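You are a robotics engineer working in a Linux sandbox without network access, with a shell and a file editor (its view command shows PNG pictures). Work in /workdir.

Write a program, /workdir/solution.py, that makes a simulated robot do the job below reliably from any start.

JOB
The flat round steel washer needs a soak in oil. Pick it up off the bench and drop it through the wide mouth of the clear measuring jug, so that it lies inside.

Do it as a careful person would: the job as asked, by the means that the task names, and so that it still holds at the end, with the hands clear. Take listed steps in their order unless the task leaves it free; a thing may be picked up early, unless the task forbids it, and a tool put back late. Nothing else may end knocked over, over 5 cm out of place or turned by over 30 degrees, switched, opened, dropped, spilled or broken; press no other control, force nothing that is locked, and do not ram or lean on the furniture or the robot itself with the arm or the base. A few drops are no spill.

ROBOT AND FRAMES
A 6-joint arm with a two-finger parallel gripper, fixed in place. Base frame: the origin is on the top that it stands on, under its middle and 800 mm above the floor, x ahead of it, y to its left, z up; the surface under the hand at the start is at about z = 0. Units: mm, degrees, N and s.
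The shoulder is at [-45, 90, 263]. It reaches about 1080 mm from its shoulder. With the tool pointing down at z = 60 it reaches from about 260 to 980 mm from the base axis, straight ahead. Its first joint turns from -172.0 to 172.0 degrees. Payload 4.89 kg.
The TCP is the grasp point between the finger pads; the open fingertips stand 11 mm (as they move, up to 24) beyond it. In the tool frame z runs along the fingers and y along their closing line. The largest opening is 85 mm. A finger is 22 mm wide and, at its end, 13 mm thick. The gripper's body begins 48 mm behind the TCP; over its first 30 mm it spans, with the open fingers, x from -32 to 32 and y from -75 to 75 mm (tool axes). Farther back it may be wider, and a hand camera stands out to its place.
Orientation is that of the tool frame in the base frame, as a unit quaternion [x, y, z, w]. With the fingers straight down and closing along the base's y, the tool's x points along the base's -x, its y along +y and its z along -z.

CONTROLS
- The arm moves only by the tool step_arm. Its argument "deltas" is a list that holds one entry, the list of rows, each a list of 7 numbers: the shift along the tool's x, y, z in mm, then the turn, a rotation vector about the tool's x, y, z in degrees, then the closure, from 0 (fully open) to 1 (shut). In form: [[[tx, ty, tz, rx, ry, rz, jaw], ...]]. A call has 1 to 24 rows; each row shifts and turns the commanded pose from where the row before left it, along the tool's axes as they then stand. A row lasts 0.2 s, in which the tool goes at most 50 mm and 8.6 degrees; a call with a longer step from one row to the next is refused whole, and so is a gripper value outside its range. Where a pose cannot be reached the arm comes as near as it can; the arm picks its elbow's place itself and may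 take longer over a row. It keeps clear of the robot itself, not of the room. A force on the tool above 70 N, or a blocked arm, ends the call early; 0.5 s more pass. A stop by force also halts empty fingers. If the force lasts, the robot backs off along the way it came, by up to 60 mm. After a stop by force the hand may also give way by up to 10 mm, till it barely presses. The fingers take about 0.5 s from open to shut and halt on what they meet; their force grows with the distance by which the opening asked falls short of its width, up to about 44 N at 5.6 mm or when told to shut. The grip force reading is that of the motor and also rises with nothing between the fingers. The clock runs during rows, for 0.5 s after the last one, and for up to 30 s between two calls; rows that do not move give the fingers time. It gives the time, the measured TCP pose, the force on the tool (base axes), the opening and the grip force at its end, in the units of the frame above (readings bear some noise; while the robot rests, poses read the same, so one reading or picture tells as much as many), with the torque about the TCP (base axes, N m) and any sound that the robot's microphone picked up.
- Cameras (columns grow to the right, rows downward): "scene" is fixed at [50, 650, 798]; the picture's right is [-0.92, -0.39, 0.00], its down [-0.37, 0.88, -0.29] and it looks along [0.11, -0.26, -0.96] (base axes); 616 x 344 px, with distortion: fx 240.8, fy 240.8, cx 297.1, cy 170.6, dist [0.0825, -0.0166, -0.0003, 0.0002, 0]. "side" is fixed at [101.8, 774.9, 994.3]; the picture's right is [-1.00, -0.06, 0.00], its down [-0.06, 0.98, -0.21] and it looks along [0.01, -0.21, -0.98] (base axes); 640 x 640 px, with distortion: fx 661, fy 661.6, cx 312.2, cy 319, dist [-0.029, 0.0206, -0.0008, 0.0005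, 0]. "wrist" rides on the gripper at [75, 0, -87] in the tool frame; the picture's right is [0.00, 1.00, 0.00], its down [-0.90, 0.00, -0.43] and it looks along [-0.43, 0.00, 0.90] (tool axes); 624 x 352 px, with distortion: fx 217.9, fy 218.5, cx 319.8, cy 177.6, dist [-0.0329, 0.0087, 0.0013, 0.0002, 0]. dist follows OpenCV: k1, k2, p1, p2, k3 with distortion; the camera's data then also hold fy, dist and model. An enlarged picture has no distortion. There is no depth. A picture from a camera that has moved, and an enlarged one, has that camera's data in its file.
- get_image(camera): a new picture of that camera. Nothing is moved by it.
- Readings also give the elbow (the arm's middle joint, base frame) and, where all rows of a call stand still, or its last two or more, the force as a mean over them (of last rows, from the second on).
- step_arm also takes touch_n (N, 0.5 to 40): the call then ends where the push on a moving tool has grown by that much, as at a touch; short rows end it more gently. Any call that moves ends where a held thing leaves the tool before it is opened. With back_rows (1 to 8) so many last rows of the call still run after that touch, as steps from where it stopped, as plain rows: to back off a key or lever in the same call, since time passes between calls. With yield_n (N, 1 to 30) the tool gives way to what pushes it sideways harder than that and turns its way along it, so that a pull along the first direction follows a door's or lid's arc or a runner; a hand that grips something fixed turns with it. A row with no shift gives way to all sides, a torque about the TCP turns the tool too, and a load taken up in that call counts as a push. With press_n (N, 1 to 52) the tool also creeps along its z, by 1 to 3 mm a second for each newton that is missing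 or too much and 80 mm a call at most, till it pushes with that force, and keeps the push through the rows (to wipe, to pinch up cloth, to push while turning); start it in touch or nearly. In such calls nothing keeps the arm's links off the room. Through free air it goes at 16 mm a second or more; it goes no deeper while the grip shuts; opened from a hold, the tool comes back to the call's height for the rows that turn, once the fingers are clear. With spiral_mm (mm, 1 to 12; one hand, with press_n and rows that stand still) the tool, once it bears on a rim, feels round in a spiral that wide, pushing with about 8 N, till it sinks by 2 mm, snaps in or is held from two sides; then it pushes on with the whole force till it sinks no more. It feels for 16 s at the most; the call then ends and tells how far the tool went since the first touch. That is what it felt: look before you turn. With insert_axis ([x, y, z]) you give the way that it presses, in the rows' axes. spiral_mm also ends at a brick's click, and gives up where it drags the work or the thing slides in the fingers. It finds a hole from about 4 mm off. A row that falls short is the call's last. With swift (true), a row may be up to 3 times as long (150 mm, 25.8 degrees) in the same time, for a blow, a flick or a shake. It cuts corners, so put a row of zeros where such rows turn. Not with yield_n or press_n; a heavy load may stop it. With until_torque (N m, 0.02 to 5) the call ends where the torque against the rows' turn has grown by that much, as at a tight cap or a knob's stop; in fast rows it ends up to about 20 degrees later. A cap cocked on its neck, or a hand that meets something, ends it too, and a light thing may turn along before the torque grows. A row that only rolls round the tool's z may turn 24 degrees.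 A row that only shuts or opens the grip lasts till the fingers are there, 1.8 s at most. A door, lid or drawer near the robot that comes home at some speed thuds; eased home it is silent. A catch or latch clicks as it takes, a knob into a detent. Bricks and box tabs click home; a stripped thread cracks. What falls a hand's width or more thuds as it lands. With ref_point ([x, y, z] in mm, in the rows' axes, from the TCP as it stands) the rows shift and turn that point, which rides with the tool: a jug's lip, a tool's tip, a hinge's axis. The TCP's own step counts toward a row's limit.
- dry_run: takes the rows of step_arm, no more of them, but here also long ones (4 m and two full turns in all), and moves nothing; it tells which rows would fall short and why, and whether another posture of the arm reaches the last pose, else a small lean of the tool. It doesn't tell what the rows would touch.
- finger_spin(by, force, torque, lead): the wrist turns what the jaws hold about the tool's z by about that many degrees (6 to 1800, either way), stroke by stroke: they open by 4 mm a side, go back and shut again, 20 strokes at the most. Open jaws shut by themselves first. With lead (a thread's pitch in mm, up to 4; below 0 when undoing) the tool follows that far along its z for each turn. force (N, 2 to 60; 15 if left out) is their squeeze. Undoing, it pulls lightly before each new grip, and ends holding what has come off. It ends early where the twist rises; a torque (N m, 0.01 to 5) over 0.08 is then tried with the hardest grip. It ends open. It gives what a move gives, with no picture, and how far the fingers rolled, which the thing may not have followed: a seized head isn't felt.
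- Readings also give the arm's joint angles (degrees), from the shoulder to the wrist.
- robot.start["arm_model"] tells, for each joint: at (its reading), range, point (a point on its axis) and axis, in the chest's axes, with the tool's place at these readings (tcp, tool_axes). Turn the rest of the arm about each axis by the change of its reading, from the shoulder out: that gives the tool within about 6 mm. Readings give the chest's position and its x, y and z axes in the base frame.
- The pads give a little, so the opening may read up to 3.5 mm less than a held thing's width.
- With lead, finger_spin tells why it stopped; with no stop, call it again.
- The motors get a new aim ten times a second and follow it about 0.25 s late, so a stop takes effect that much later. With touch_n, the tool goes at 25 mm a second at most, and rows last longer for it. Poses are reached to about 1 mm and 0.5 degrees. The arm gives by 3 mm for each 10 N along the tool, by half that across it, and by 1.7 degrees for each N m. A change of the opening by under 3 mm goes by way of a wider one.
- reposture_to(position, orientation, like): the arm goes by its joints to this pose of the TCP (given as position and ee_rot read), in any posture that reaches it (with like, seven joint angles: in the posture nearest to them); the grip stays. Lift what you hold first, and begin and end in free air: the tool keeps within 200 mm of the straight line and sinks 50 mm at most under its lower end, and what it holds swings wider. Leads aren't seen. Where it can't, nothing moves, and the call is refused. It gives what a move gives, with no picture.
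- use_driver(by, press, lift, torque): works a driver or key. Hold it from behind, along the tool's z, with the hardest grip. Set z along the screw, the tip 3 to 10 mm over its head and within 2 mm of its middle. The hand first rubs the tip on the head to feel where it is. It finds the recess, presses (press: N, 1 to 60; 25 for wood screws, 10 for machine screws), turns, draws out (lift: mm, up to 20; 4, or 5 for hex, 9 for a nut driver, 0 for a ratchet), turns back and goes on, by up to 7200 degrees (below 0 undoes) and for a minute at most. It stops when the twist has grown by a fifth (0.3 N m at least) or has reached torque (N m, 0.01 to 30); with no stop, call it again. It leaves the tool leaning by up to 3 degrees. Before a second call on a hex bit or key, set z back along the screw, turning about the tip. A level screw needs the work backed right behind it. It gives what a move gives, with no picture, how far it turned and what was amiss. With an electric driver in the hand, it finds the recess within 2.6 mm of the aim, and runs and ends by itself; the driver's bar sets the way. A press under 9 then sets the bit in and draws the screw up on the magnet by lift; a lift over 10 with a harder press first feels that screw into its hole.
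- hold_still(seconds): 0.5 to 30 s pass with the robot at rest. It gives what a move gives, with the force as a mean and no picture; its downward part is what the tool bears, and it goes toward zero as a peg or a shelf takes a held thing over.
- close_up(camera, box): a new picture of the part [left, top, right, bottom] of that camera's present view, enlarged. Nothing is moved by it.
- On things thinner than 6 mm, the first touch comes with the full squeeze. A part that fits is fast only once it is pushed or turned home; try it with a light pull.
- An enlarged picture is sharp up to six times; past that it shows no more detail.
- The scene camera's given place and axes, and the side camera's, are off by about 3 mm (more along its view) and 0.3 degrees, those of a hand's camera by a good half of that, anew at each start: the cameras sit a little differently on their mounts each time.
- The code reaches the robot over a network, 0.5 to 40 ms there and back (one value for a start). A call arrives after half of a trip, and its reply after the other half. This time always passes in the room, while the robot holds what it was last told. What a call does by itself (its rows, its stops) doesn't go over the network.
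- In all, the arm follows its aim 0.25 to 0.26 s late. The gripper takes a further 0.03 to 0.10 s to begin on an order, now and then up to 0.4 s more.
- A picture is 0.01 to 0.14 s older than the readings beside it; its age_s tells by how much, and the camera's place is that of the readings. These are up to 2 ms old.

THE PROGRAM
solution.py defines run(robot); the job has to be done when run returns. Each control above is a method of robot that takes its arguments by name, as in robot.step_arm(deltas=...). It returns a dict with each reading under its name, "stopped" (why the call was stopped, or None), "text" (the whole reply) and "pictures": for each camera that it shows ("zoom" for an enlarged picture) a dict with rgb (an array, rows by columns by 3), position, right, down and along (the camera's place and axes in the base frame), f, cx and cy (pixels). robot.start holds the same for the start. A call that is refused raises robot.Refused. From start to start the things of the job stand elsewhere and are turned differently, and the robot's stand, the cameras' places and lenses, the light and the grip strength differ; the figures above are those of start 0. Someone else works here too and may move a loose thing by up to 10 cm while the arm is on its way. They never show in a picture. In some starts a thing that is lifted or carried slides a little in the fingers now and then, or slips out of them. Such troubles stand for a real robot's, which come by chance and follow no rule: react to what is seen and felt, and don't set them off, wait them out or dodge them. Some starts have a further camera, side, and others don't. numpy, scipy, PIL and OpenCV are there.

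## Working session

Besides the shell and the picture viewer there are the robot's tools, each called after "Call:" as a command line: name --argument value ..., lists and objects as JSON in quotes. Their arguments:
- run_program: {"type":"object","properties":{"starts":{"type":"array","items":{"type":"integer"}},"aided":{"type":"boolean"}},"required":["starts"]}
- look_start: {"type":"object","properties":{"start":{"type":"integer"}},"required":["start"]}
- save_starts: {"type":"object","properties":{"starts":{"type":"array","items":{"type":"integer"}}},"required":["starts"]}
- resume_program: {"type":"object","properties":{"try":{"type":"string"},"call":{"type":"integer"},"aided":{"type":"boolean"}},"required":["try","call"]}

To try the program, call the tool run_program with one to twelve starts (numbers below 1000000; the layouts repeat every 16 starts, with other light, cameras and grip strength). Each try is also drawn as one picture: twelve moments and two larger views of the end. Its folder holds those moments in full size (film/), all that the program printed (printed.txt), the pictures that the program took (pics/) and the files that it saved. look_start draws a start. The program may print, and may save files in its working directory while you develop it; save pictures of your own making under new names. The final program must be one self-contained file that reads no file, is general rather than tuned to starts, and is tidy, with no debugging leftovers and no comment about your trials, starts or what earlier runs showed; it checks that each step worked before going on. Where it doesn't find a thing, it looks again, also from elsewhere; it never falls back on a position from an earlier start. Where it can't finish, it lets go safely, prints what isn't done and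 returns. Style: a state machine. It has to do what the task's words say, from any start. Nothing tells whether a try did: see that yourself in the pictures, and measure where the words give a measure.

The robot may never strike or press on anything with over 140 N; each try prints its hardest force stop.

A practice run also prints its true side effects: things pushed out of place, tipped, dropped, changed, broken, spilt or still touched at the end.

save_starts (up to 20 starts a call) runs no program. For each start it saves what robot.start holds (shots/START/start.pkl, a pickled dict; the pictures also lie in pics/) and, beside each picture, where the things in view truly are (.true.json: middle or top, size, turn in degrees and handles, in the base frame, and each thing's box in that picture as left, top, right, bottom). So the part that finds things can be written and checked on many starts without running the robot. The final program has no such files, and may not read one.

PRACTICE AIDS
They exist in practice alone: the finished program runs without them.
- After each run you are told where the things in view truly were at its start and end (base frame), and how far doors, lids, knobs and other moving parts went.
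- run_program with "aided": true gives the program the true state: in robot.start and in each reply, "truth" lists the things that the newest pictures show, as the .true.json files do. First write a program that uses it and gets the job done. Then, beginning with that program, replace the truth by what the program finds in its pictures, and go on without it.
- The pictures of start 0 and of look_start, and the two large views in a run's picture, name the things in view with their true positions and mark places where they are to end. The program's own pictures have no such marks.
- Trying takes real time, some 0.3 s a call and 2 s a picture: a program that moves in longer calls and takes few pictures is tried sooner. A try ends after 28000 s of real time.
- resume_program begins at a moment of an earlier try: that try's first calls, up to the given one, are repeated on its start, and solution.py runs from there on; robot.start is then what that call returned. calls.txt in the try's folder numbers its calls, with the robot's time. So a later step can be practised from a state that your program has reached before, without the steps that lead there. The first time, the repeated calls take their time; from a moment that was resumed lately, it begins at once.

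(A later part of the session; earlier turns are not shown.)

```bash
cd /workdir && ls && ls runs/061_start155 && wc -l main.py && cat main.py
```

```text
brief.py
det.py
devlog.py
exp1.py
exp10.py
exp11.py
exp12.py
exp13.py
exp14.py
exp15.py
exp16.py
exp17.py
exp18.py
exp19.py
exp2.py
exp20.py
exp21.py
exp22.py
exp23.py
exp24.py
exp25.py
exp26.py
exp27.py
exp28.py
exp29.py
exp3.py
exp30.py
exp31.py
exp32.py
exp33.py
exp34.py
exp35.py
exp36.py
exp37.py
exp4.py
exp5.py
exp6.py
exp7.py
exp8.py
exp9.py
expbase.py
geo.py
hd.py
m2.py
main.py
main_v1.py
main_v10.py
main_v2.py
main_v3.py
main_v4.py
main_v5.py
main_v6.py
main_v7.py
main_v8.py
main_v9.py
mont.py
noside.py
pics
res27.py
runs
scatter.py
shots
showplan.py
showplan2.py
solution.py
stand.py
start0
sum17.py
sum18.py
sum28.py
sum32.py
t1.py
t10.py
t11.py
t12.py
t13.py
t14.py
t15.py
t16.py
t17.py
t18.py
t19.py
t2.py
t20.py
t21.py
t22.py
t3.py
t4.py
t5.py
t6.py
t7.py
t8.py
t9.py
torture.py
v
calls.txt
film
film.png
log.txt
pics
plan10.pkl
plan11.pkl
plan12.pkl
plan13.pkl
plan14.pkl
plan15.pkl
plan16.pkl
plan17.pkl
plan18.pkl
plan19.pkl
plan2.pkl
plan20.pkl
plan21.pkl
plan22.pkl
plan23.pkl
plan24.pkl
plan25.pkl
plan26.pkl
plan3.pkl
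plan4.pkl
plan5.pkl
plan6.pkl
plan7.pkl
plan8.pkl
plan9.pkl
printed.txt
solution.py
739 main.py
"""Pick the steel washer off the bench and drop it into the jug of oil.

Lengths are in mm and angles in degrees, in the robot's base frame. A pose is
[x, y, z, yaw, lean x, lean y]: the TCP, the hand's turn about its own axis,
and the way and the angle by which the hand leans from upright.
"""
from collections import namedtuple

import cv2
import numpy as np
from scipy import ndimage, sparse, spatial
from scipy.spatial.transform import Rotation

# A thing is known by a round mark: the washer by its bright face, the clear
# jug by the yellow disc of its oil. The mark is sought at height z, in steps
# of "grain", and is taken if its likeness is over "sure" once so many
# "hidden" twelfths of it are left out.
Mark = namedtuple("Mark", "radius hole margin z shade grain hidden sure")
WASHER = Mark(12.0, 6.3, 5.0, 2.5, "bright", 1.5, 4, 0.72)
OIL = Mark(47.0, 0.0, 16.0, 9.0, "yellow", 4.0, 0, 0.70)

# The jug's sizes.
FOOT_R, RIM_R, RIM_Z = 48.0, 60.0, 145.0
HANDLE_R, HANDLE_Z = 92.0, 135.0
# Balls that cover the jug's spout and handle: distance from its axis towards
# the handle, height, and radius.
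JUG_PARTS = np.array([[-60, 135, 13], [75, HANDLE_Z, 12]]
                     + [[HANDLE_R, z, 12] for z in range(40, 140, 15)], float)

# The hand: its openings, and its sizes from the TCP.
WIDE, ROOMY, READY, LOOSE, SNUG = 85.0, 46.0, 36.0, 32.0, 27.0
SQUEEZES = (23.0, 22.2, 21.4, 20.5)
TIP, FINGER_HALF, WRIST = 24.0, 11.0, 250.0
# Balls that cover it: x, y, z in the tool frame, and radius.
HAND = np.array(
    [[x, side * y, z, r] for side in (-1, 1) for x, y, z, r in (
        (0, 22, 13, 11), (0, 28, -8, 14), (-8, 36, -32, 13), (8, 36, -32, 13),
        (-19, 0, -60, 14), (19, 0, -60, 14), (-16, 36, -60, 16),
        (16, 36, -60, 16), (0, 16, -105, 38), (0, 0, -150, 45),
        (-36, 14, -88, 17), (-36, 14, -116, 17), (55, 12, -95, 22),
        (82, 12, -90, 22))], float)

# How near to the base and how far from it the wrist can go, by the TCP's height.
REACH_Z = (60, 185, 260, 420)
REACH_IN = (355, 360, 390, 430)
REACH_OUT = (912, 898, 875, 808)

# Heights of the TCP.
SWEEP_Z, LOOK_Z, OVER_RIM_Z, RELEASE_Z = 420.0, 260.0, 186.0, 140.0
HIGH_CARRY_Z, LOW_CARRY_Z = 125.0, 59.0

# Kinds of grip, from the plainest: the hand's lean, and how far off the
# washer's middle the fingers may stand.
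SLIGHT, STEEP = 16.0, 30.0
GRIP_KINDS = ((0.0, [0]), (0.0, [-6, 6]), (SLIGHT, [0]), (STEEP, [0]))

# Laying flat a washer that stands on its rim: the length of the stroke, and
# by how much it is off square to the washer's face at each attempt.
BRUSH_LENGTH = 32.0
BRUSH_TWISTS = (0, 30, -30, 55, -55)

AIMS = (1.5, 3.5, -0.5)  # past the washer's seen middle; the next after a miss
PULL_LENGTH = 80.0       # how far a hemmed-in washer is slid into the open
LIFT_DISTANCE = 145.0    # from the jug's axis, where the washer is raised
BOUNCES = (45, 85, 125)  # how far it may jump if it slips there
GUARD_N = 4.0            # the touch that halts a careful move
FIRM_N = 4.0             # the grip force that is enough for the washer
MAX_TRIES = 25


# ---------------------------------------------------------------- geometry

def length(vectors):
    return np.linalg.norm(vectors, axis=-1)


def bearing(point):
    return np.degrees(np.arctan2(point[1], point[0]))


def heading(angle):
    return np.array([np.cos(np.radians(angle)), np.sin(np.radians(angle))])


def at_height(points, z):
    points = np.asarray(points, float)[..., :2]
    return np.concatenate([points, np.full(points.shape[:-1] + (1,), z)], -1)


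def grid(centre, span, cell):
    steps = np.arange(-span, span + cell / 2, cell)
    return np.dstack(np.meshgrid(centre[0] + steps, centre[1] + steps))


def shortfall(value, wanted):
    """By which fraction a value stays under what is wanted."""
    return np.maximum(0.0, 1.0 - value / wanted)


def tilt(lean):
    return Rotation.from_rotvec([-lean[1], lean[0], 0.0], degrees=True)


def turn_of(pose):
    upright = Rotation.from_euler("yz", [180.0, pose[3]], degrees=True)
    return tilt(pose[4:]) * upright


def shifted(pose, shift):
    return np.concatenate([pose[:3] + shift, pose[3:]])


def drawn_back(pose, z):
    """The pose drawn back along the fingers, up to a height."""
    up = turn_of(pose).apply([0, 0, -1])
    return shifted(pose, up * (z - pose[2]) / up[2])


def overreach(pose):
    """How much too far out the wrist is for the arm; below 0 if too far in."""
    wrist = length((pose[:3] + turn_of(pose).apply([0, 0, -WRIST]))[:2])
    near, far = (np.interp(pose[2], REACH_Z, limit) for limit in (REACH_IN, REACH_OUT))
    return wrist - np.clip(wrist, near, far)


def within_reach(pose):
    return shifted(pose, at_height(-overreach(pose) * heading(bearing(pose)), 0.0))


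def above(point, z, yaw=None):
    """A pose over a point, upright unless the arm needs a lean to get there."""
    out = bearing(point)
    pose = np.array([*point[:2], z, out if yaw is None else yaw, 0.0, 0.0])
    lean = np.clip(np.degrees(overreach(pose) / WRIST), -SLIGHT, SLIGHT)
    pose[4:] = -lean * heading(out)
    return within_reach(pose)


def grip_pose(washer, yaw, lean, aim):
    """Fingertips on the bench beside the washer. The hand leans towards its
    camera, and then pinches with the lower corners of its fingers."""
    pose = np.array([0.0, 0.0, 0.0, yaw, *(-lean * heading(yaw))])
    corner = [FINGER_HALF if lean else 0.0, 0.0, TIP]
    spot = washer + aim * heading(yaw)
    return shifted(pose, at_height(spot, 0.0) - turn_of(pose).apply(corner))


def hand_balls(pose):
    return pose[:3] + turn_of(pose).apply(HAND[:, :3])


def jug_gap(pose, jug, handle):
    """The least distance between the hand and the jug."""
    balls = hand_balls(pose)
    wall = np.interp(balls[:, 2], [0.0, RIM_Z], [FOOT_R, RIM_R])
    beside = length(balls[:, :2] - jug) - wall
    over = balls[:, 2] - RIM_Z
    gaps = np.where(over > 0, np.hypot(np.maximum(beside, 0), over), beside)
    parts = np.column_stack([jug + JUG_PARTS[:, :1] * handle, JUG_PARTS[:, 1]])
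    to_parts = spatial.distance.cdist(balls, parts) - JUG_PARTS[:, 2]
    return np.min(np.minimum(gaps, to_parts.min(axis=1)) - HAND[:, 3])


# ------------------------------------------------------------------ vision

def project(picture, points):
    """Columns, rows and depths of points; unseen ones land far outside."""
    rays = points - np.asarray(picture["position"])
    depth = np.maximum(rays @ picture["along"], 1.0)
    x, y = rays @ picture["right"] / depth, rays @ picture["down"] / depth
    r2 = x * x + y * y
    dist = picture.get("dist")
    k1, k2, p1, p2, k3 = np.zeros(5) if dist is None else dist
    radial = 1 + r2 * (k1 + r2 * (k2 + r2 * k3))
    u = x * radial + 2 * p1 * x * y + p2 * (r2 + 2 * x * x)
    v = y * radial + 2 * p2 * x * y + p1 * (r2 + 2 * y * y)
    u = picture["cx"] + picture["f"] * u
    v = picture["cy"] + picture.get("fy", picture["f"]) * v
    return np.where(r2 < 3.6, u, -1e4), np.where(r2 < 3.6, v, -1e4), depth


def top_view(picture, points):
    """The picture's colours at a grid of points, and which points it shows."""
    u, v, depth = project(picture, points)
    rgb = picture["rgb"].astype(np.float32)
    seen = (u >= 0) & (u < rgb.shape[1]) & (v >= 0) & (v < rgb.shape[0])
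    pixel = np.median(depth[seen] if seen.any() else depth) / picture["f"]
    cell = length(points[0, 1] - points[0, 0])
    if cell > 1.5 * pixel:
        rgb = cv2.GaussianBlur(rgb, (0, 0), 0.4 * cell / pixel)
    view = cv2.remap(rgb, u.astype(np.float32), v.astype(np.float32),
                     cv2.INTER_LINEAR, borderMode=cv2.BORDER_REPLICATE)
    return view.astype(float), seen


def correlation(values, shape, window):
    """How well the values round each cell follow a shape within a window.
    What is too faint to tell from noise counts for little."""
    window = window / window.sum()
    shape = shape - np.sum(shape * window)
    shape /= np.sqrt(np.sum(shape * shape * window))
    spread = cv2.filter2D(values ** 2, -1, window) - cv2.filter2D(values, -1, window) ** 2
    return cv2.filter2D(values, -1, shape * window) / np.sqrt(np.abs(spread) + 0.03 ** 2)


def find_marks(picture, mark, centre, span, cell, hidden=0):
    """Places within a span of the centre that look like the mark but for
    some hidden twelfths, as (likeness, place), best first."""
    extent = mark.radius + mark.margin
    places = grid(centre, span + extent, cell)
    view, seen = top_view(picture, at_height(places, mark.z))
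    if not seen.any():
        return []
    if mark.shade == "bright":
        shade = np.log(view.mean(axis=2) + 10)
    else:
        shade = np.log((view[..., :2].mean(axis=2) + 10) / (view[..., 2] + 10))
        shade = np.maximum(shade, np.median(shade[seen]) - 0.05)

    n = int(extent / cell)
    y, x = cell * np.mgrid[-n:n + 1, -n:n + 1]
    r = np.hypot(x, y)
    shape = 1 + np.tanh((mark.radius - r) / cell)
    if mark.hole:
        shape *= 1 + np.tanh((r - mark.hole) / cell)
    windows = [(r <= extent) * 1.0]
    if hidden:
        windows = [windows[0] * (x * dx + y * dy > 0.92 * r) * (r > 2) / (r + 0.1)
                   for dx, dy in heading(np.arange(0, 360, 30)).T]
    parts = [correlation(shade, shape, window) for window in windows]
    likeness = np.sort(parts, axis=0)[hidden:].mean(axis=0)
    shown = ndimage.uniform_filter(seen * 1.0, int(2 * mark.radius / cell))
    likeness[(shown < 0.95) | (length(places - centre) > span)] = 0
    peaks = (likeness == ndimage.maximum_filter(likeness, n)) & (likeness > 0.45)
    found = zip(likeness[peaks], places[peaks])
    return sorted(found, key=lambda hit: -hit[0])


def find_glint(pictures, bench, centre, span, cell=2.0):
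    """The place and the lengthwise bearing of a lone glint on the bare bench:
    so the washer looks from above when it stands on its rim."""
    places = grid(centre, span, cell)
    details = []
    for picture in pictures:
        view, seen = top_view(picture, at_height(places, WASHER.radius + 2))
        shade = np.log(view.mean(axis=2) + 10)
        details.append(seen * (shade - cv2.GaussianBlur(shade, (0, 0), 5 / cell)) ** 2)
    detail = np.mean(details, axis=0)
    r = length(grid([0, 0], 30, cell))
    inside, around = (np.sqrt(np.abs(cv2.filter2D(detail, -1, window / window.sum())))
                      for window in (np.exp(-(r / 8) ** 2), 1.0 * (19 < r) * (r < 30)))
    bare = bench.room(at_height(places, 0.0).reshape(-1, 3)) > 10
    score = (inside / (around + 0.02)).ravel() * bare
    if score.max() < 3.5:
        return None, None
    place = places.reshape(-1, 2)[np.argmax(score)]
    near = length(places - place) < WASHER.radius + 3
    _, axes = np.linalg.eigh(np.cov(places[near].T, aweights=detail[near] ** 0.5))
    return place, bearing(axes[:, -1])


def find_handle(picture, jug):
    """The way in which the jug's handle points: from above it is a bar that
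    stands out from the rim."""
    ways = heading(np.arange(360)).T
    radii = np.arange(RIM_R + 8, HANDLE_R + 1, 1.5)
    view, _ = top_view(picture, at_height(jug + radii[:, None] * ways[:, None], HANDLE_Z))
    shade = view.mean(axis=2)
    bars = (ndimage.white_tophat(shade, (19, 1), mode="wrap")
            + ndimage.black_tophat(shade, (19, 1), mode="wrap") / 2)
    bars = ndimage.uniform_filter1d(bars, 13, axis=0, mode="wrap")
    return ways[np.argmax(np.percentile(bars, 20, axis=1))]


class Bench:
    """What is known to be free: all that lies between a camera and a patch
    of bare bench that it saw."""

    def __init__(self):
        self.views = []

    def add(self, picture, things):
        """Takes in a picture. The bench is the smooth patch that surrounds
        the things, which are given as (mark, place)."""
        blurred = cv2.GaussianBlur(picture["rgb"].astype(np.float32), (0, 0), 1)
        shade = np.log(blurred + 25)
        slope = np.hypot(cv2.Sobel(shade, -1, 1, 0), cv2.Sobel(shade, -1, 0, 1))
        edges = (slope.max(axis=2) > 0.14).astype(np.uint8)
        _, blots, boxes, _ = cv2.connectedComponentsWithStats(edges)
        speck = 8 + 3 * WASHER.radius * picture["f"] / picture["position"][2]
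        smooth = (edges == 0) | (boxes[:, 2:4].max(axis=1) < speck)[blots]
        patches, _ = ndimage.label(ndimage.binary_opening(smooth, iterations=3))

        around = [place + size * mark.radius * heading(angle)
                  for mark, place in things for size in (1.6, 2.0, 2.5)
                  for angle in range(0, 360, 10)]
        u, v, _ = project(picture, at_height(around, 0.0))
        votes = ndimage.map_coordinates(patches, [v, u], order=0)
        if votes.any():
            bench = patches == np.bincount(votes[votes > 0]).argmax()
            inside = ndimage.distance_transform_edt(np.pad(bench, 1))[1:-1, 1:-1]
            outside = ndimage.distance_transform_edt(~bench)
            self.views.append((picture, inside - outside))

    def room(self, points):
        """The free distance round each point; below 0 if it may be taken."""
        best = np.full(len(points), -20.0)
        for picture, pixels in self.views:
            u, v, depth = project(picture, points)
            free = ndimage.map_coordinates(pixels, [v, u], order=1, cval=-1e3)
            best = np.maximum(best, free * depth / picture["f"])
        return best

    def route(self, washer, jug, handle, cell=10.0):
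        """A way to a spot beside the jug, over bench where a washer that
        slips can be picked up again."""
        low, high = np.minimum(washer, jug) - 220, np.maximum(washer, jug) + 220
        axes = np.meshgrid(*(np.arange(a, b, cell) for a, b in zip(low, high)))
        spots = np.vstack([washer, np.dstack(axes).reshape(-1, 2)])
        distance = length(spots - jug)
        risk = (1 + 12 * shortfall(self.room(at_height(spots, 0.0)), 80) ** 2
< truncated lines 452-529 >
...s, step=5.0):
        """Moves slowly, and halts at a light touch."""
        return self.move(*poses, step=step, touch_n=GUARD_N)

    def set_opening(self, *openings):
        self.opening = openings[-1]
        self.send([[0, 0, 0, 0, 0, 0, opening] for opening in openings])

    def settle(self):
        """Sinks until the fingertips just touch what lies under them."""
        self.move(shifted(self.pose, [0, 0, -18]), step=1.5, touch_n=3.0)

    def pinch(self):
        """Takes the washer, with the fingertips on the bench; True if it is
        held. The tips reach farther as they close, so they narrow clear of
        the bench and settle on it again. Then they squeeze no harder than is
        needed, or they would ride up over the thin rim."""
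        ridden_up = self.pose[2] + 2.0
        self.move(shifted(self.pose, [0, 0, 1.2]))
        self.set_opening(SNUG)
        self.settle()
        for squeeze in SQUEEZES:
            if self.pose[2] > ridden_up:
                break
            self.set_opening(SNUG, squeeze)
            if squeeze < SQUEEZES[0] and self.reading["grip_force"] > FIRM_N:
                break
        return self.holding and self.pose[2] < ridden_up

    def rise(self):
        """Draws the hand back until it is clear of all that stands nearby."""
        if self.pose[2] < OVER_RIM_Z - 5:
            self.move(drawn_back(self.pose, OVER_RIM_Z), step=20.0)

    def travel(self, pose, opening=WIDE):
        """Takes the empty hand to a pose: up, across and down."""
        self.rise()
        self.opening = opening
        here = self.pose
        if abs(pose[2] - here[2]) > 10:
            lower = pose if pose[2] < here[2] else here
            self.move(above(lower, max(pose[2], here[2]), lower[3]))
        way = np.linspace(self.pose, pose, 8)[1:-1]
        return self.move(*map(within_reach, way), pose)


# --------------------------------------------------------------------- job

class Job:
    """The state machine: each state is a method that returns the next."""

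    def __init__(self, robot):
        self.robot = robot
        self.arm = Arm(robot)
        self.bench = Bench()
        self.cameras = sorted(robot.start["pictures"], reverse=True)
        self.home = bearing(robot.start["position"])
        self.jug = self.handle = self.washer = self.route = self.grip = None
        self.edge = None    # the bearing of a standing washer's rim
        self.blocked = []   # grips that met something at the washer's place
        self.leeway = 18.0  # how far off the jug may look from the side
        self.tries = self.misses = self.topples = 0
        self.problem = None

    def run(self):
        state = self.search
        while state:
            try:
                state = state()
            except self.robot.Refused as refusal:
                state = None if self.problem else self.fail(f"refused: {refusal}")
        if self.problem:
            print(f"Not done: the washer is not known to be in the jug ({self.problem}).")
        else:
            print("Done: the washer lies in the jug.")

    def fail(self, problem):
        self.problem = problem
        return self.finish

    def picture(self, camera="wrist"):
        return self.robot.get_image(camera=camera)["pictures"][camera]

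    def spot(self, mark, picture, centre, span, camera="wrist"):
        """The place of a mark in a fresh picture, borne out by a close-up."""
        rows, columns = picture["rgb"].shape[:2]
        for _, place in find_marks(picture, mark, centre, span, mark.grain)[:3]:
            u, v, depth = project(picture, at_height(place, mark.z))
            size = (mark.radius + 3 * mark.margin) * picture["f"] / depth
            half = min(max(size / rows, 1 / 10), 1 / 2) * np.array([columns, rows])
            middle = np.clip([u, v], half, [columns, rows] - half)
            box = [int(edge) for edge in (*(middle - half), *(middle + half))]
            zoom = self.robot.close_up(camera=camera, box=box)["pictures"]["zoom"]
            hits = find_marks(zoom, mark, place, mark.radius, mark.grain / 3, mark.hidden)
            if hits and hits[0][0] > mark.sure:
                return hits[0][1]
        return None

    def map_bench(self, picture):
        self.bench.add(picture, [(OIL, self.jug), (WASHER, self.washer)])

    def search(self):
        """Looks with every camera, from one outlook after another, for
        whichever of the two things is missing."""
        outlooks = [None]
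        for angle in (0, 30, 60, -30, -60):
            upright = above(600 * heading(self.home + angle), SWEEP_Z)
            leaning = np.array([*upright[:4], *(-20 * heading(upright[3]))])
            outlooks += [upright, leaning]
        for outlook in outlooks:
            if outlook is not None:
                self.arm.travel(outlook)
            for camera in self.cameras:
                picture = self.picture(camera)
                centre = 300 * heading(self.home)
                if self.jug is None:
                    self.jug = self.spot(OIL, picture, centre, 850, camera)
                if self.washer is None:
                    self.washer = self.spot(WASHER, picture, centre, 850, camera)
                if self.jug is not None and self.washer is not None:
                    return self.view_jug
        return self.fail("jug not found" if self.jug is None else "washer not found")

    def view_jug(self):
        """Measures the jug from above, and sees the bench on the way to it."""
        self.tries += 1
        if self.tries > MAX_TRIES:
            return self.fail("too many tries")
        self.arm.travel(above(self.jug, LOOK_Z))
        picture, expected = self.picture(), self.jug
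        self.jug = self.spot(OIL, picture, expected, 150)
        if self.jug is None:
            return self.search
        if length(self.jug - expected) > 35:
            return self.view_jug
        self.handle = find_handle(picture, self.jug)
        self.map_bench(picture)
        if length(self.washer - self.jug) > 220:
            self.arm.travel(above((self.washer + self.jug) / 2, LOOK_Z))
            self.map_bench(self.picture())
        return self.view_washer

    def view_washer(self):
        """Looks down where the washer should be; from other sides too, as
        something may hide it. The job is done if it lies in the jug."""
        pictures = []
        for twist in (0, 120, -120):
            yaw = bearing(self.washer) + twist
            self.arm.travel(above(self.washer, LOOK_Z, yaw))
            picture = self.picture()
            pictures.append(picture)
            washer = self.spot(WASHER, picture, self.washer, 250)
            if washer is not None:
                break
            self.map_bench(picture)
        else:
            self.washer, self.edge = find_glint(pictures, self.bench, self.washer, 250)
            return self.search if self.washer is None else self.topple
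        moved = length(washer - self.washer)
        self.washer = washer
        jug = self.spot(OIL, picture, self.jug, 130)
        if jug is not None and length(washer - jug) < FOOT_R - WASHER.hole:
            return self.finish
        if jug is not None and length(jug - self.jug) > self.leeway:
            self.jug, self.leeway = jug, 2 * self.leeway
            return self.view_jug
        self.map_bench(picture)
        if moved > 15:
            self.blocked = []
        if moved > 50:
            self.arm.travel(above(washer, LOOK_Z))
            self.map_bench(self.picture())
        return self.plan

    def topple(self):
        """Lays flat a washer that stands on its rim: the open fingers come
        down round it, and one of them brushes it over towards open bench."""
        if self.topples == len(BRUSH_TWISTS):
            self.washer = None
            return self.search
        out = bearing(self.washer)
        yaw = out + (self.edge - out + 90) % 180 - 90 + BRUSH_TWISTS[self.topples]
        self.topples += 1
        self.route, self.blocked = self.washer[None], []
        start = above(self.washer, TIP + WASHER.radius, yaw)
        ends = [shifted(start, at_height(BRUSH_LENGTH * heading(yaw + side), 0.0))
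                for side in (-90, 90)]
        costs = [self.grip_cost(pose, 0.0) for pose in ends]
        if self.grip_cost(start, 0.0) + min(costs) == np.inf:
            return self.topple
        self.arm.travel(drawn_back(start, OVER_RIM_Z), ROOMY)
        if self.arm.feel(start):
            self.arm.feel(ends[np.argmin(costs)], step=3.0)
        return self.view_washer

    def plan(self):
        """Chooses the route, and the plainest grip that has room; after one
        that met something, a grip of the next kind."""
        self.tries += 1
        if self.tries > MAX_TRIES:
            return self.fail("too many tries")
        self.route = self.bench.route(self.washer, self.jug, self.handle)
        yaws = bearing(self.washer) + np.arange(-150, 151, 10)
        aim = AIMS[self.misses % len(AIMS)]
        first = len(self.blocked) % len(GRIP_KINDS)
        for lean, offsets in GRIP_KINDS[first:] + GRIP_KINDS[:first]:
            grips = [grip_pose(self.washer, yaw, lean, aim + offset)
                     for yaw in yaws for offset in offsets]
            costs = [self.grip_cost(grip, lean) for grip in grips]
            if min(costs) < np.inf:
                self.grip = grips[np.argmin(costs)]
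                return self.reach
        return self.fail("no room for the hand at the washer")

    def grip_cost(self, grip, lean):
        """How cramped a grip is; endless if the jug or the arm's reach rules
        it out, or if it has met something before."""
        route = first_part(self.route, PULL_LENGTH) if lean else self.route
        way = [drawn_back(grip, z) for z in (60, 120)]
        way += [shifted(grip, at_height(spot - self.washer, 0.0)) for spot in route]
        gap = min(jug_gap(pose, self.jug, self.handle) for pose in way)
        if (gap < (-10 if lean == STEEP else 6)
                or any(overreach(pose) for pose in way)
                or abs(grip[3] - bearing(route[-1] if lean else self.jug)) > 150
                or lean == STEEP and grip[4:] @ (self.washer - self.jug) < 0
                or any(length(grip[:2] - other[:2]) < 4
                       and length(grip[3:] - other[3:]) < 12 for other in self.blocked)):
            return np.inf
        balls = hand_balls(grip)
        room = self.bench.room(balls) - HAND[:, 3]
        weight = np.interp(balls[:, 2], [60, 110, RIM_Z + 20], [1.0, 0.15, 0.0])
        twist = abs(grip[3] - bearing(self.washer)) / 180
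        return weight @ shortfall(room, 20) ** 2 + 6 * shortfall(gap, 45) ** 2 + twist

    def reach(self):
        """Lowers the open fingers round the washer until they feel the bench."""
        arm = self.arm
        arm.travel(drawn_back(self.grip, OVER_RIM_Z), READY)
        if arm.feel(drawn_back(self.grip, 60)):
            washer = self.spot(WASHER, self.picture(), self.washer, 120)
            if washer is not None:
                shift, self.washer = washer - self.washer, washer
                if length(shift) > 10:
                    self.blocked = []
                    return self.view_washer
                self.grip = shifted(self.grip, at_height(shift, 0.0))
            if arm.feel(shifted(self.grip, [0, 0, 8])):
                arm.settle()
        if arm.pose[2] > self.grip[2] + 5:
            self.blocked.append(self.grip)
            return self.view_washer
        return self.grasp

    def grasp(self):
        """Pinches the washer's rim, and feels whether it is held."""
        if not self.arm.pinch():
            self.misses += 1
            return self.recover
        return self.pull if self.grip[4:].any() else self.carry

    def pull(self):
        """Slides a hemmed-in washer to where an upright hand can take it."""
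        start = self.arm.pose
        route = first_part(self.route, PULL_LENGTH)
        self.arm.move(shifted(start, [0, 0, 4]))
        self.arm.feel(*(shifted(start, at_height(spot - route[0], 4)) for spot in route))
        if self.arm.holding:
            self.washer = self.washer + self.arm.pose[:2] - start[:2]
            self.blocked = []
        else:
            self.misses += 1
        self.arm.set_opening(READY)
        return self.view_washer

    def carry(self):
        """Takes the washer to the jug's side, low if the way is free, so that
        it stays near if it slips, and raises it there."""
        arm, yaw = self.arm, self.grip[3]
        room = self.bench.room(at_height(self.route, LOW_CARRY_Z - TIP))
        free = room.min() > min(room[0], 40) - 8
        route = self.route
        for z in (LOW_CARRY_Z, HIGH_CARRY_Z) if free else (HIGH_CARRY_Z,):
            arm.move(above(arm.pose, z, yaw), step=8.0)
            if not arm.holding:
                return self.recover
            route = route[np.argmin(length(route - arm.pose[:2])):]
            if arm.feel(*(above(spot, z, yaw) for spot in route)):
                break
            if not arm.holding:
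                return self.recover
        arm.move(above(arm.pose, OVER_RIM_Z, yaw), step=10.0)
        return self.drop if arm.holding else self.recover

    def drop(self):
        """Crosses to the jug's mouth, checks that it is there, and lets the
        washer go just inside."""
        arm, yaw = self.arm, self.grip[3]
        beside = arm.pose
        for _ in range(3):
            arm.feel(above(self.jug, OVER_RIM_Z, yaw))
            if not arm.holding:
                return self.recover
            jug = self.spot(OIL, self.picture(), self.jug, 130)
            if jug is None:
                break
            self.jug = jug
            if length(arm.pose[:2] - jug) < 15:
                arm.feel(above(jug, RELEASE_Z, yaw))
                arm.set_opening(LOOSE)
                self.washer = jug
                return self.view_washer
        arm.feel(beside)
        self.put_down()
        self.washer, self.jug = arm.pose[:2], None
        return self.search

    def recover(self):
        """The fingers are empty: the washer should be about under them."""
        self.arm.set_opening(READY)
        if length(self.arm.pose[:2] - self.grip[:2]) > 15:
            self.washer, self.blocked = self.arm.pose[:2], []
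        return self.view_washer

    def put_down(self):
        """Sets a held washer down gently, and draws the open hand back."""
        if self.arm.holding:
            pose = self.arm.pose
            self.arm.feel(shifted(pose, [0, 0, TIP + 2 - pose[2]]))
        self.arm.set_opening(READY)
        self.arm.rise()

    def finish(self):
        """Leaves the hand empty and clear of everything."""
        if self.arm.opening in SQUEEZES:
            self.put_down()
        pose = self.arm.pose
        self.arm.travel(above(pose, max(pose[2], LOOK_Z + 40), pose[3]))


def run(robot):
    Job(robot).run()
```

```bash
cd /workdir && sed -n 305,395p main.py; cat runs/061_start155/printed.txt | head -30; cat devlog.py; cat scatter.py; cat noside.py
```

```text
    def room(self, points):
        """The free distance round each point; below 0 if it may be taken."""
        best = np.full(len(points), -20.0)
        for picture, pixels in self.views:
            u, v, depth = project(picture, points)
            free = ndimage.map_coordinates(pixels, [v, u], order=1, cval=-1e3)
            best = np.maximum(best, free * depth / picture["f"])
        return best

    def route(self, washer, jug, handle, cell=10.0):
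        """A way to a spot beside the jug, over bench where a washer that
        slips can be picked up again."""
        low, high = np.minimum(washer, jug) - 220, np.maximum(washer, jug) + 220
        axes = np.meshgrid(*(np.arange(a, b, cell) for a, b in zip(low, high)))
        spots = np.vstack([washer, np.dstack(axes).reshape(-1, 2)])
        distance = length(spots - jug)
        risk = (1 + 12 * shortfall(self.room(at_height(spots, 0.0)), 80) ** 2
                + 60 * shortfall(distance, LIFT_DISTANCE - cell)
                + 40 * shortfall(length(spots - jug - HANDLE_R * handle), 85)
                + 0.2 * np.abs(length(spots) - np.clip(length(spots), 410, 860)))
        a, b = spatial.cKDTree(spots).query_pairs(2.3 * cell, output_type="ndarray").T
        effort = (length(spots[a] - spots[b]) + 0.1) * (risk[a] + risk[b]) / 2
        graph = sparse.csr_matrix((effort, (a, b)), shape=(len(spots),) * 2)
        cost, previous = sparse.csgraph.dijkstra(
            graph, directed=False, indices=0, return_predecessors=True)

        ends = np.flatnonzero(np.abs(distance - LIFT_DISTANCE) < cell / 2)
        bounces = np.vstack([far * heading(np.arange(0, 360, 15)).T for far in BOUNCES])
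        trapped = [np.mean(self.room(at_height(spot + bounces, 0.0)) < 20)
                   for spot in spots[ends]]
        by_handle = shortfall(length((spots[ends] - jug) / LIFT_DISTANCE - handle), 1.1)
        cost = cost[ends] + 300 * risk[ends] + 6000 * np.array(trapped) + 500 * by_handle
        way = [ends[np.argmin(cost)]]
        while way[-1] != 0:
            way.append(previous[way[-1]])
        return spots[way[::-1]]


def first_part(route, distance):
    covered = np.cumsum(length(np.diff(route, axis=0, prepend=route[:1])))
    return route[covered <= distance]


# --------------------------------------------------------------------- arm

class Arm:
    def __init__(self, robot):
        self.robot = robot
        self.reading = robot.start
        self.opening = WIDE

    @property
    def pose(self):
        position = self.reading["position"]
        turn = Rotation.from_quat(self.reading["ee_rot"])
        up = turn.apply([0, 0, -1])
        lean = np.degrees(np.arccos(min(up[2], 1.0))) * heading(bearing(up))
        yaw = bearing((tilt(lean).inv() * turn).apply([-1, 0, 0]))
        out = bearing(position)
        return np.array([*position, out + (yaw - out + 180) % 360 - 180, *lean])

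    @property
    def holding(self):
        """Whether something as wide as the washer keeps the fingers apart."""
        width, force = self.reading["grip_width"], self.reading["grip_force"]
        return (self.opening in SQUEEZES and abs(width - 2 * WASHER.radius) < 2.7
                and (force > 0.8 or width > self.opening + 1.2))

    def send(self, rows, **guard):
        """Runs rows that end in an opening; False if they were cut short."""
        rows = [[*map(float, row[:6]), 1 - float(row[6]) / WIDE] for row in rows]
        for first in range(0, len(rows), 24):
            self.reading = self.robot.step_arm(deltas=[rows[first:first + 24]], **guard)
            if self.reading["stopped"] or "out of reach" in self.reading["text"]:
                if self.opening in SQUEEZES:  # emptied fingers take a moment to shut
                    self.reading = self.robot.hold_still(seconds=0.5)
                return False
        return True

    def move(self, *poses, step=35.0, **guard):
        """Goes through the poses; True if it got to the last."""
        poses = np.vstack([self.pose, *poses])
        legs = np.diff(poses, axis=0)
        turning = np.abs(legs[:, 3]) + length(legs[:, 4:])
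        times = np.cumsum([0, *np.maximum(length(legs[:, :3]) / step, turning / 8)])
        ticks = np.linspace(0, times[-1], int(times[-1]) + 2)
        way = np.column_stack([np.interp(ticks, times, part) for part in poses.T])
        rows = []
        for here, there in zip(way, way[1:]):
            back = turn_of(here).inv()
            turn = (back * turn_of(there)).as_rotvec(degrees=True)
Not done: the washer is not known to be in the jug (too many tries).


# ---- development log (not part of the final program)
def _instrument():
    import pickle, time
    log = open('log.txt', 'w')
    def say(*a): print(*a, file=log, flush=True)
    r = lambda v: None if v is None else np.round(np.asarray(v, float), 1).tolist()
    def wrap(name):
        f = getattr(Job, name)
        def g(self):
            nxt = f(self); a = self.arm.reading
            say(f"{name}->{getattr(nxt,'__name__',None)} t{a['time_s']:.0f} pose{r(self.arm.pose)} w{a['grip_width']} f{a['grip_force']} washer{r(self.washer)} jug{r(self.jug)}", a.get('heard') or '')
            if name == 'plan':
                say('   grip', r(self.grip), 'end', r(self.route[-1]), 'n', len(self.route))
                pickle.dump((self.bench.views, self.route, self.grip, self.washer, self.jug), open(f'plan{self.tries}.pkl', 'wb'))
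            return nxt
        g.__name__ = name
        setattr(Job, name, g)
    for n in [n for n in 'search view_jug view_washer plan reach grasp pull carry drop recover topple finish'.split() if hasattr(Job, n)]: wrap(n)
    init = Arm.__init__
    def i2(self, robot):
        init(self, robot); step = robot.step_arm
        class R:
            def __getattr__(s, k): return getattr(robot, k)
            def step_arm(s, **k):
                a = step(**k)
                if a['stopped'] or 'out of reach' in a['text']: say('   stop', r(a['position']), r(a['contact_force']), str(a['stopped'] or 'x: out of reach')[:32], a.get('heard') or '')
                return a
        self.robot = R(); say('    cams', list(robot.start['pictures']))
    Arm.__init__ = i2
    fm = find_marks
    def f2(picture, mark, centre, span, cell, hidden=0):
        h = fm(picture, mark, centre, span, cell, hidden)
        say('   ', mark.shade, span, [(round(float(s), 2), r(p)) for s, p in h[:3]])
        return h
    globals()['find_marks'] = f2
_instrument()


# ---- stress harness (development only): leave the washer at awkward spots and let the program fetch it
def _scatter():
    tl = open('events.txt', 'w'); n = [0]; memo = {}
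    def truth(self):
        out = []
        for c in self.cameras: out += self.robot.get_image(camera=c)['truth']
        return out
    def get(T, name, near):
        L = [t for t in T if t['name'] == name]
        return min(L, key=lambda t: length(np.array(t['centre'][:2]) - near)) if L else None
    def spots(self):
        T = truth(self) + self.robot.start['truth']; rng = np.random.default_rng(int(self.home * 10)); out = []
        m, b, j = get(T, 'electronic module', self.washer), get(T, 'bolt', self.washer), get(T, 'measuring jug', self.jug)
        for kind in KINDS:
            if kind in ('gland', 'wall') and m:
                c = np.array(m['centre'][:2]); a, s = heading(m['yaw']), heading(m['yaw'] + 90)
                p = c - s * rng.uniform(82, 94) + a * rng.uniform(-80, 80) if kind == 'gland' else c - a * 112 + s * rng.uniform(-60, -30)
                out.append((kind, p, bearing(a) if kind == 'gland' else bearing(s)))
            if kind == 'bolt' and b:
                s = heading(b['yaw'] + 90); out.append((kind, np.array(b['centre'][:2]) + s * 24 + heading(b['yaw']) * rng.uniform(-15, 15), b['yaw']))
            if kind == 'near': out.append((kind, (310 if not 70 < bearing(self.washer) < 82 else 330) * heading(bearing(self.washer)), None))
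            if kind == 'far': out.append((kind, 955 * heading(bearing(self.jug) + 11), None))
            if kind == 'handle': out.append((kind, self.jug + 100 * heading(j['yaw'] + rng.choice([-22, 22])), None))
        return out
    real_carry = Job.carry
    def carry(self):
        arm = self.arm
        if 'spots' not in memo: memo['spots'] = spots(self)
        if n[0]: print('   fetched after tries', self.tries, file=tl, flush=True)
        self.tries = 0
        if not memo['spots']: n[0] = 0; return real_carry(self)
        kind, p, line = memo['spots'][0]; yaw = bearing(p)
        if line is not None: yaw += (line + 90 - yaw + 90) % 180 - 90
        arm.move(above(arm.pose, OVER_RIM_Z, self.grip[3]), step=12.)
        if arm.holding: arm.move(above(p, OVER_RIM_Z, yaw), step=15.)
        if arm.holding: arm.feel(above(p, 34 if kind in ('near', 'far', 'bolt') else 66, yaw))
        if not arm.holding: n[0] = 0; return self.recover
        memo['spots'].pop(0); n[0] = 1; z = arm.pose[2]
        arm.set_opening(30); arm.rise(); self.washer = arm.pose[:2]; self.blocked = []
        arm.travel(above(self.washer, LOOK_Z)); t = get(truth(self), 'washer', p)
        print(kind, 'aim', p.round(), 'from z%.0f' % z, 'lies', t and (t['centre'], t['tilt']), 'd jug %.0f' % length(self.jug - (t['centre'][:2] if t else p)), file=tl, flush=True)
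        return self.view_washer
    carry.__name__ = 'carry'; Job.carry = carry
KINDS = ['gland', 'near', 'wall', 'gland', 'handle', 'bolt', 'gland']
_scatter()


def run(robot):
    job = Job(robot); job.cameras = [c for c in job.cameras if c != 'side']
    job.run()
```

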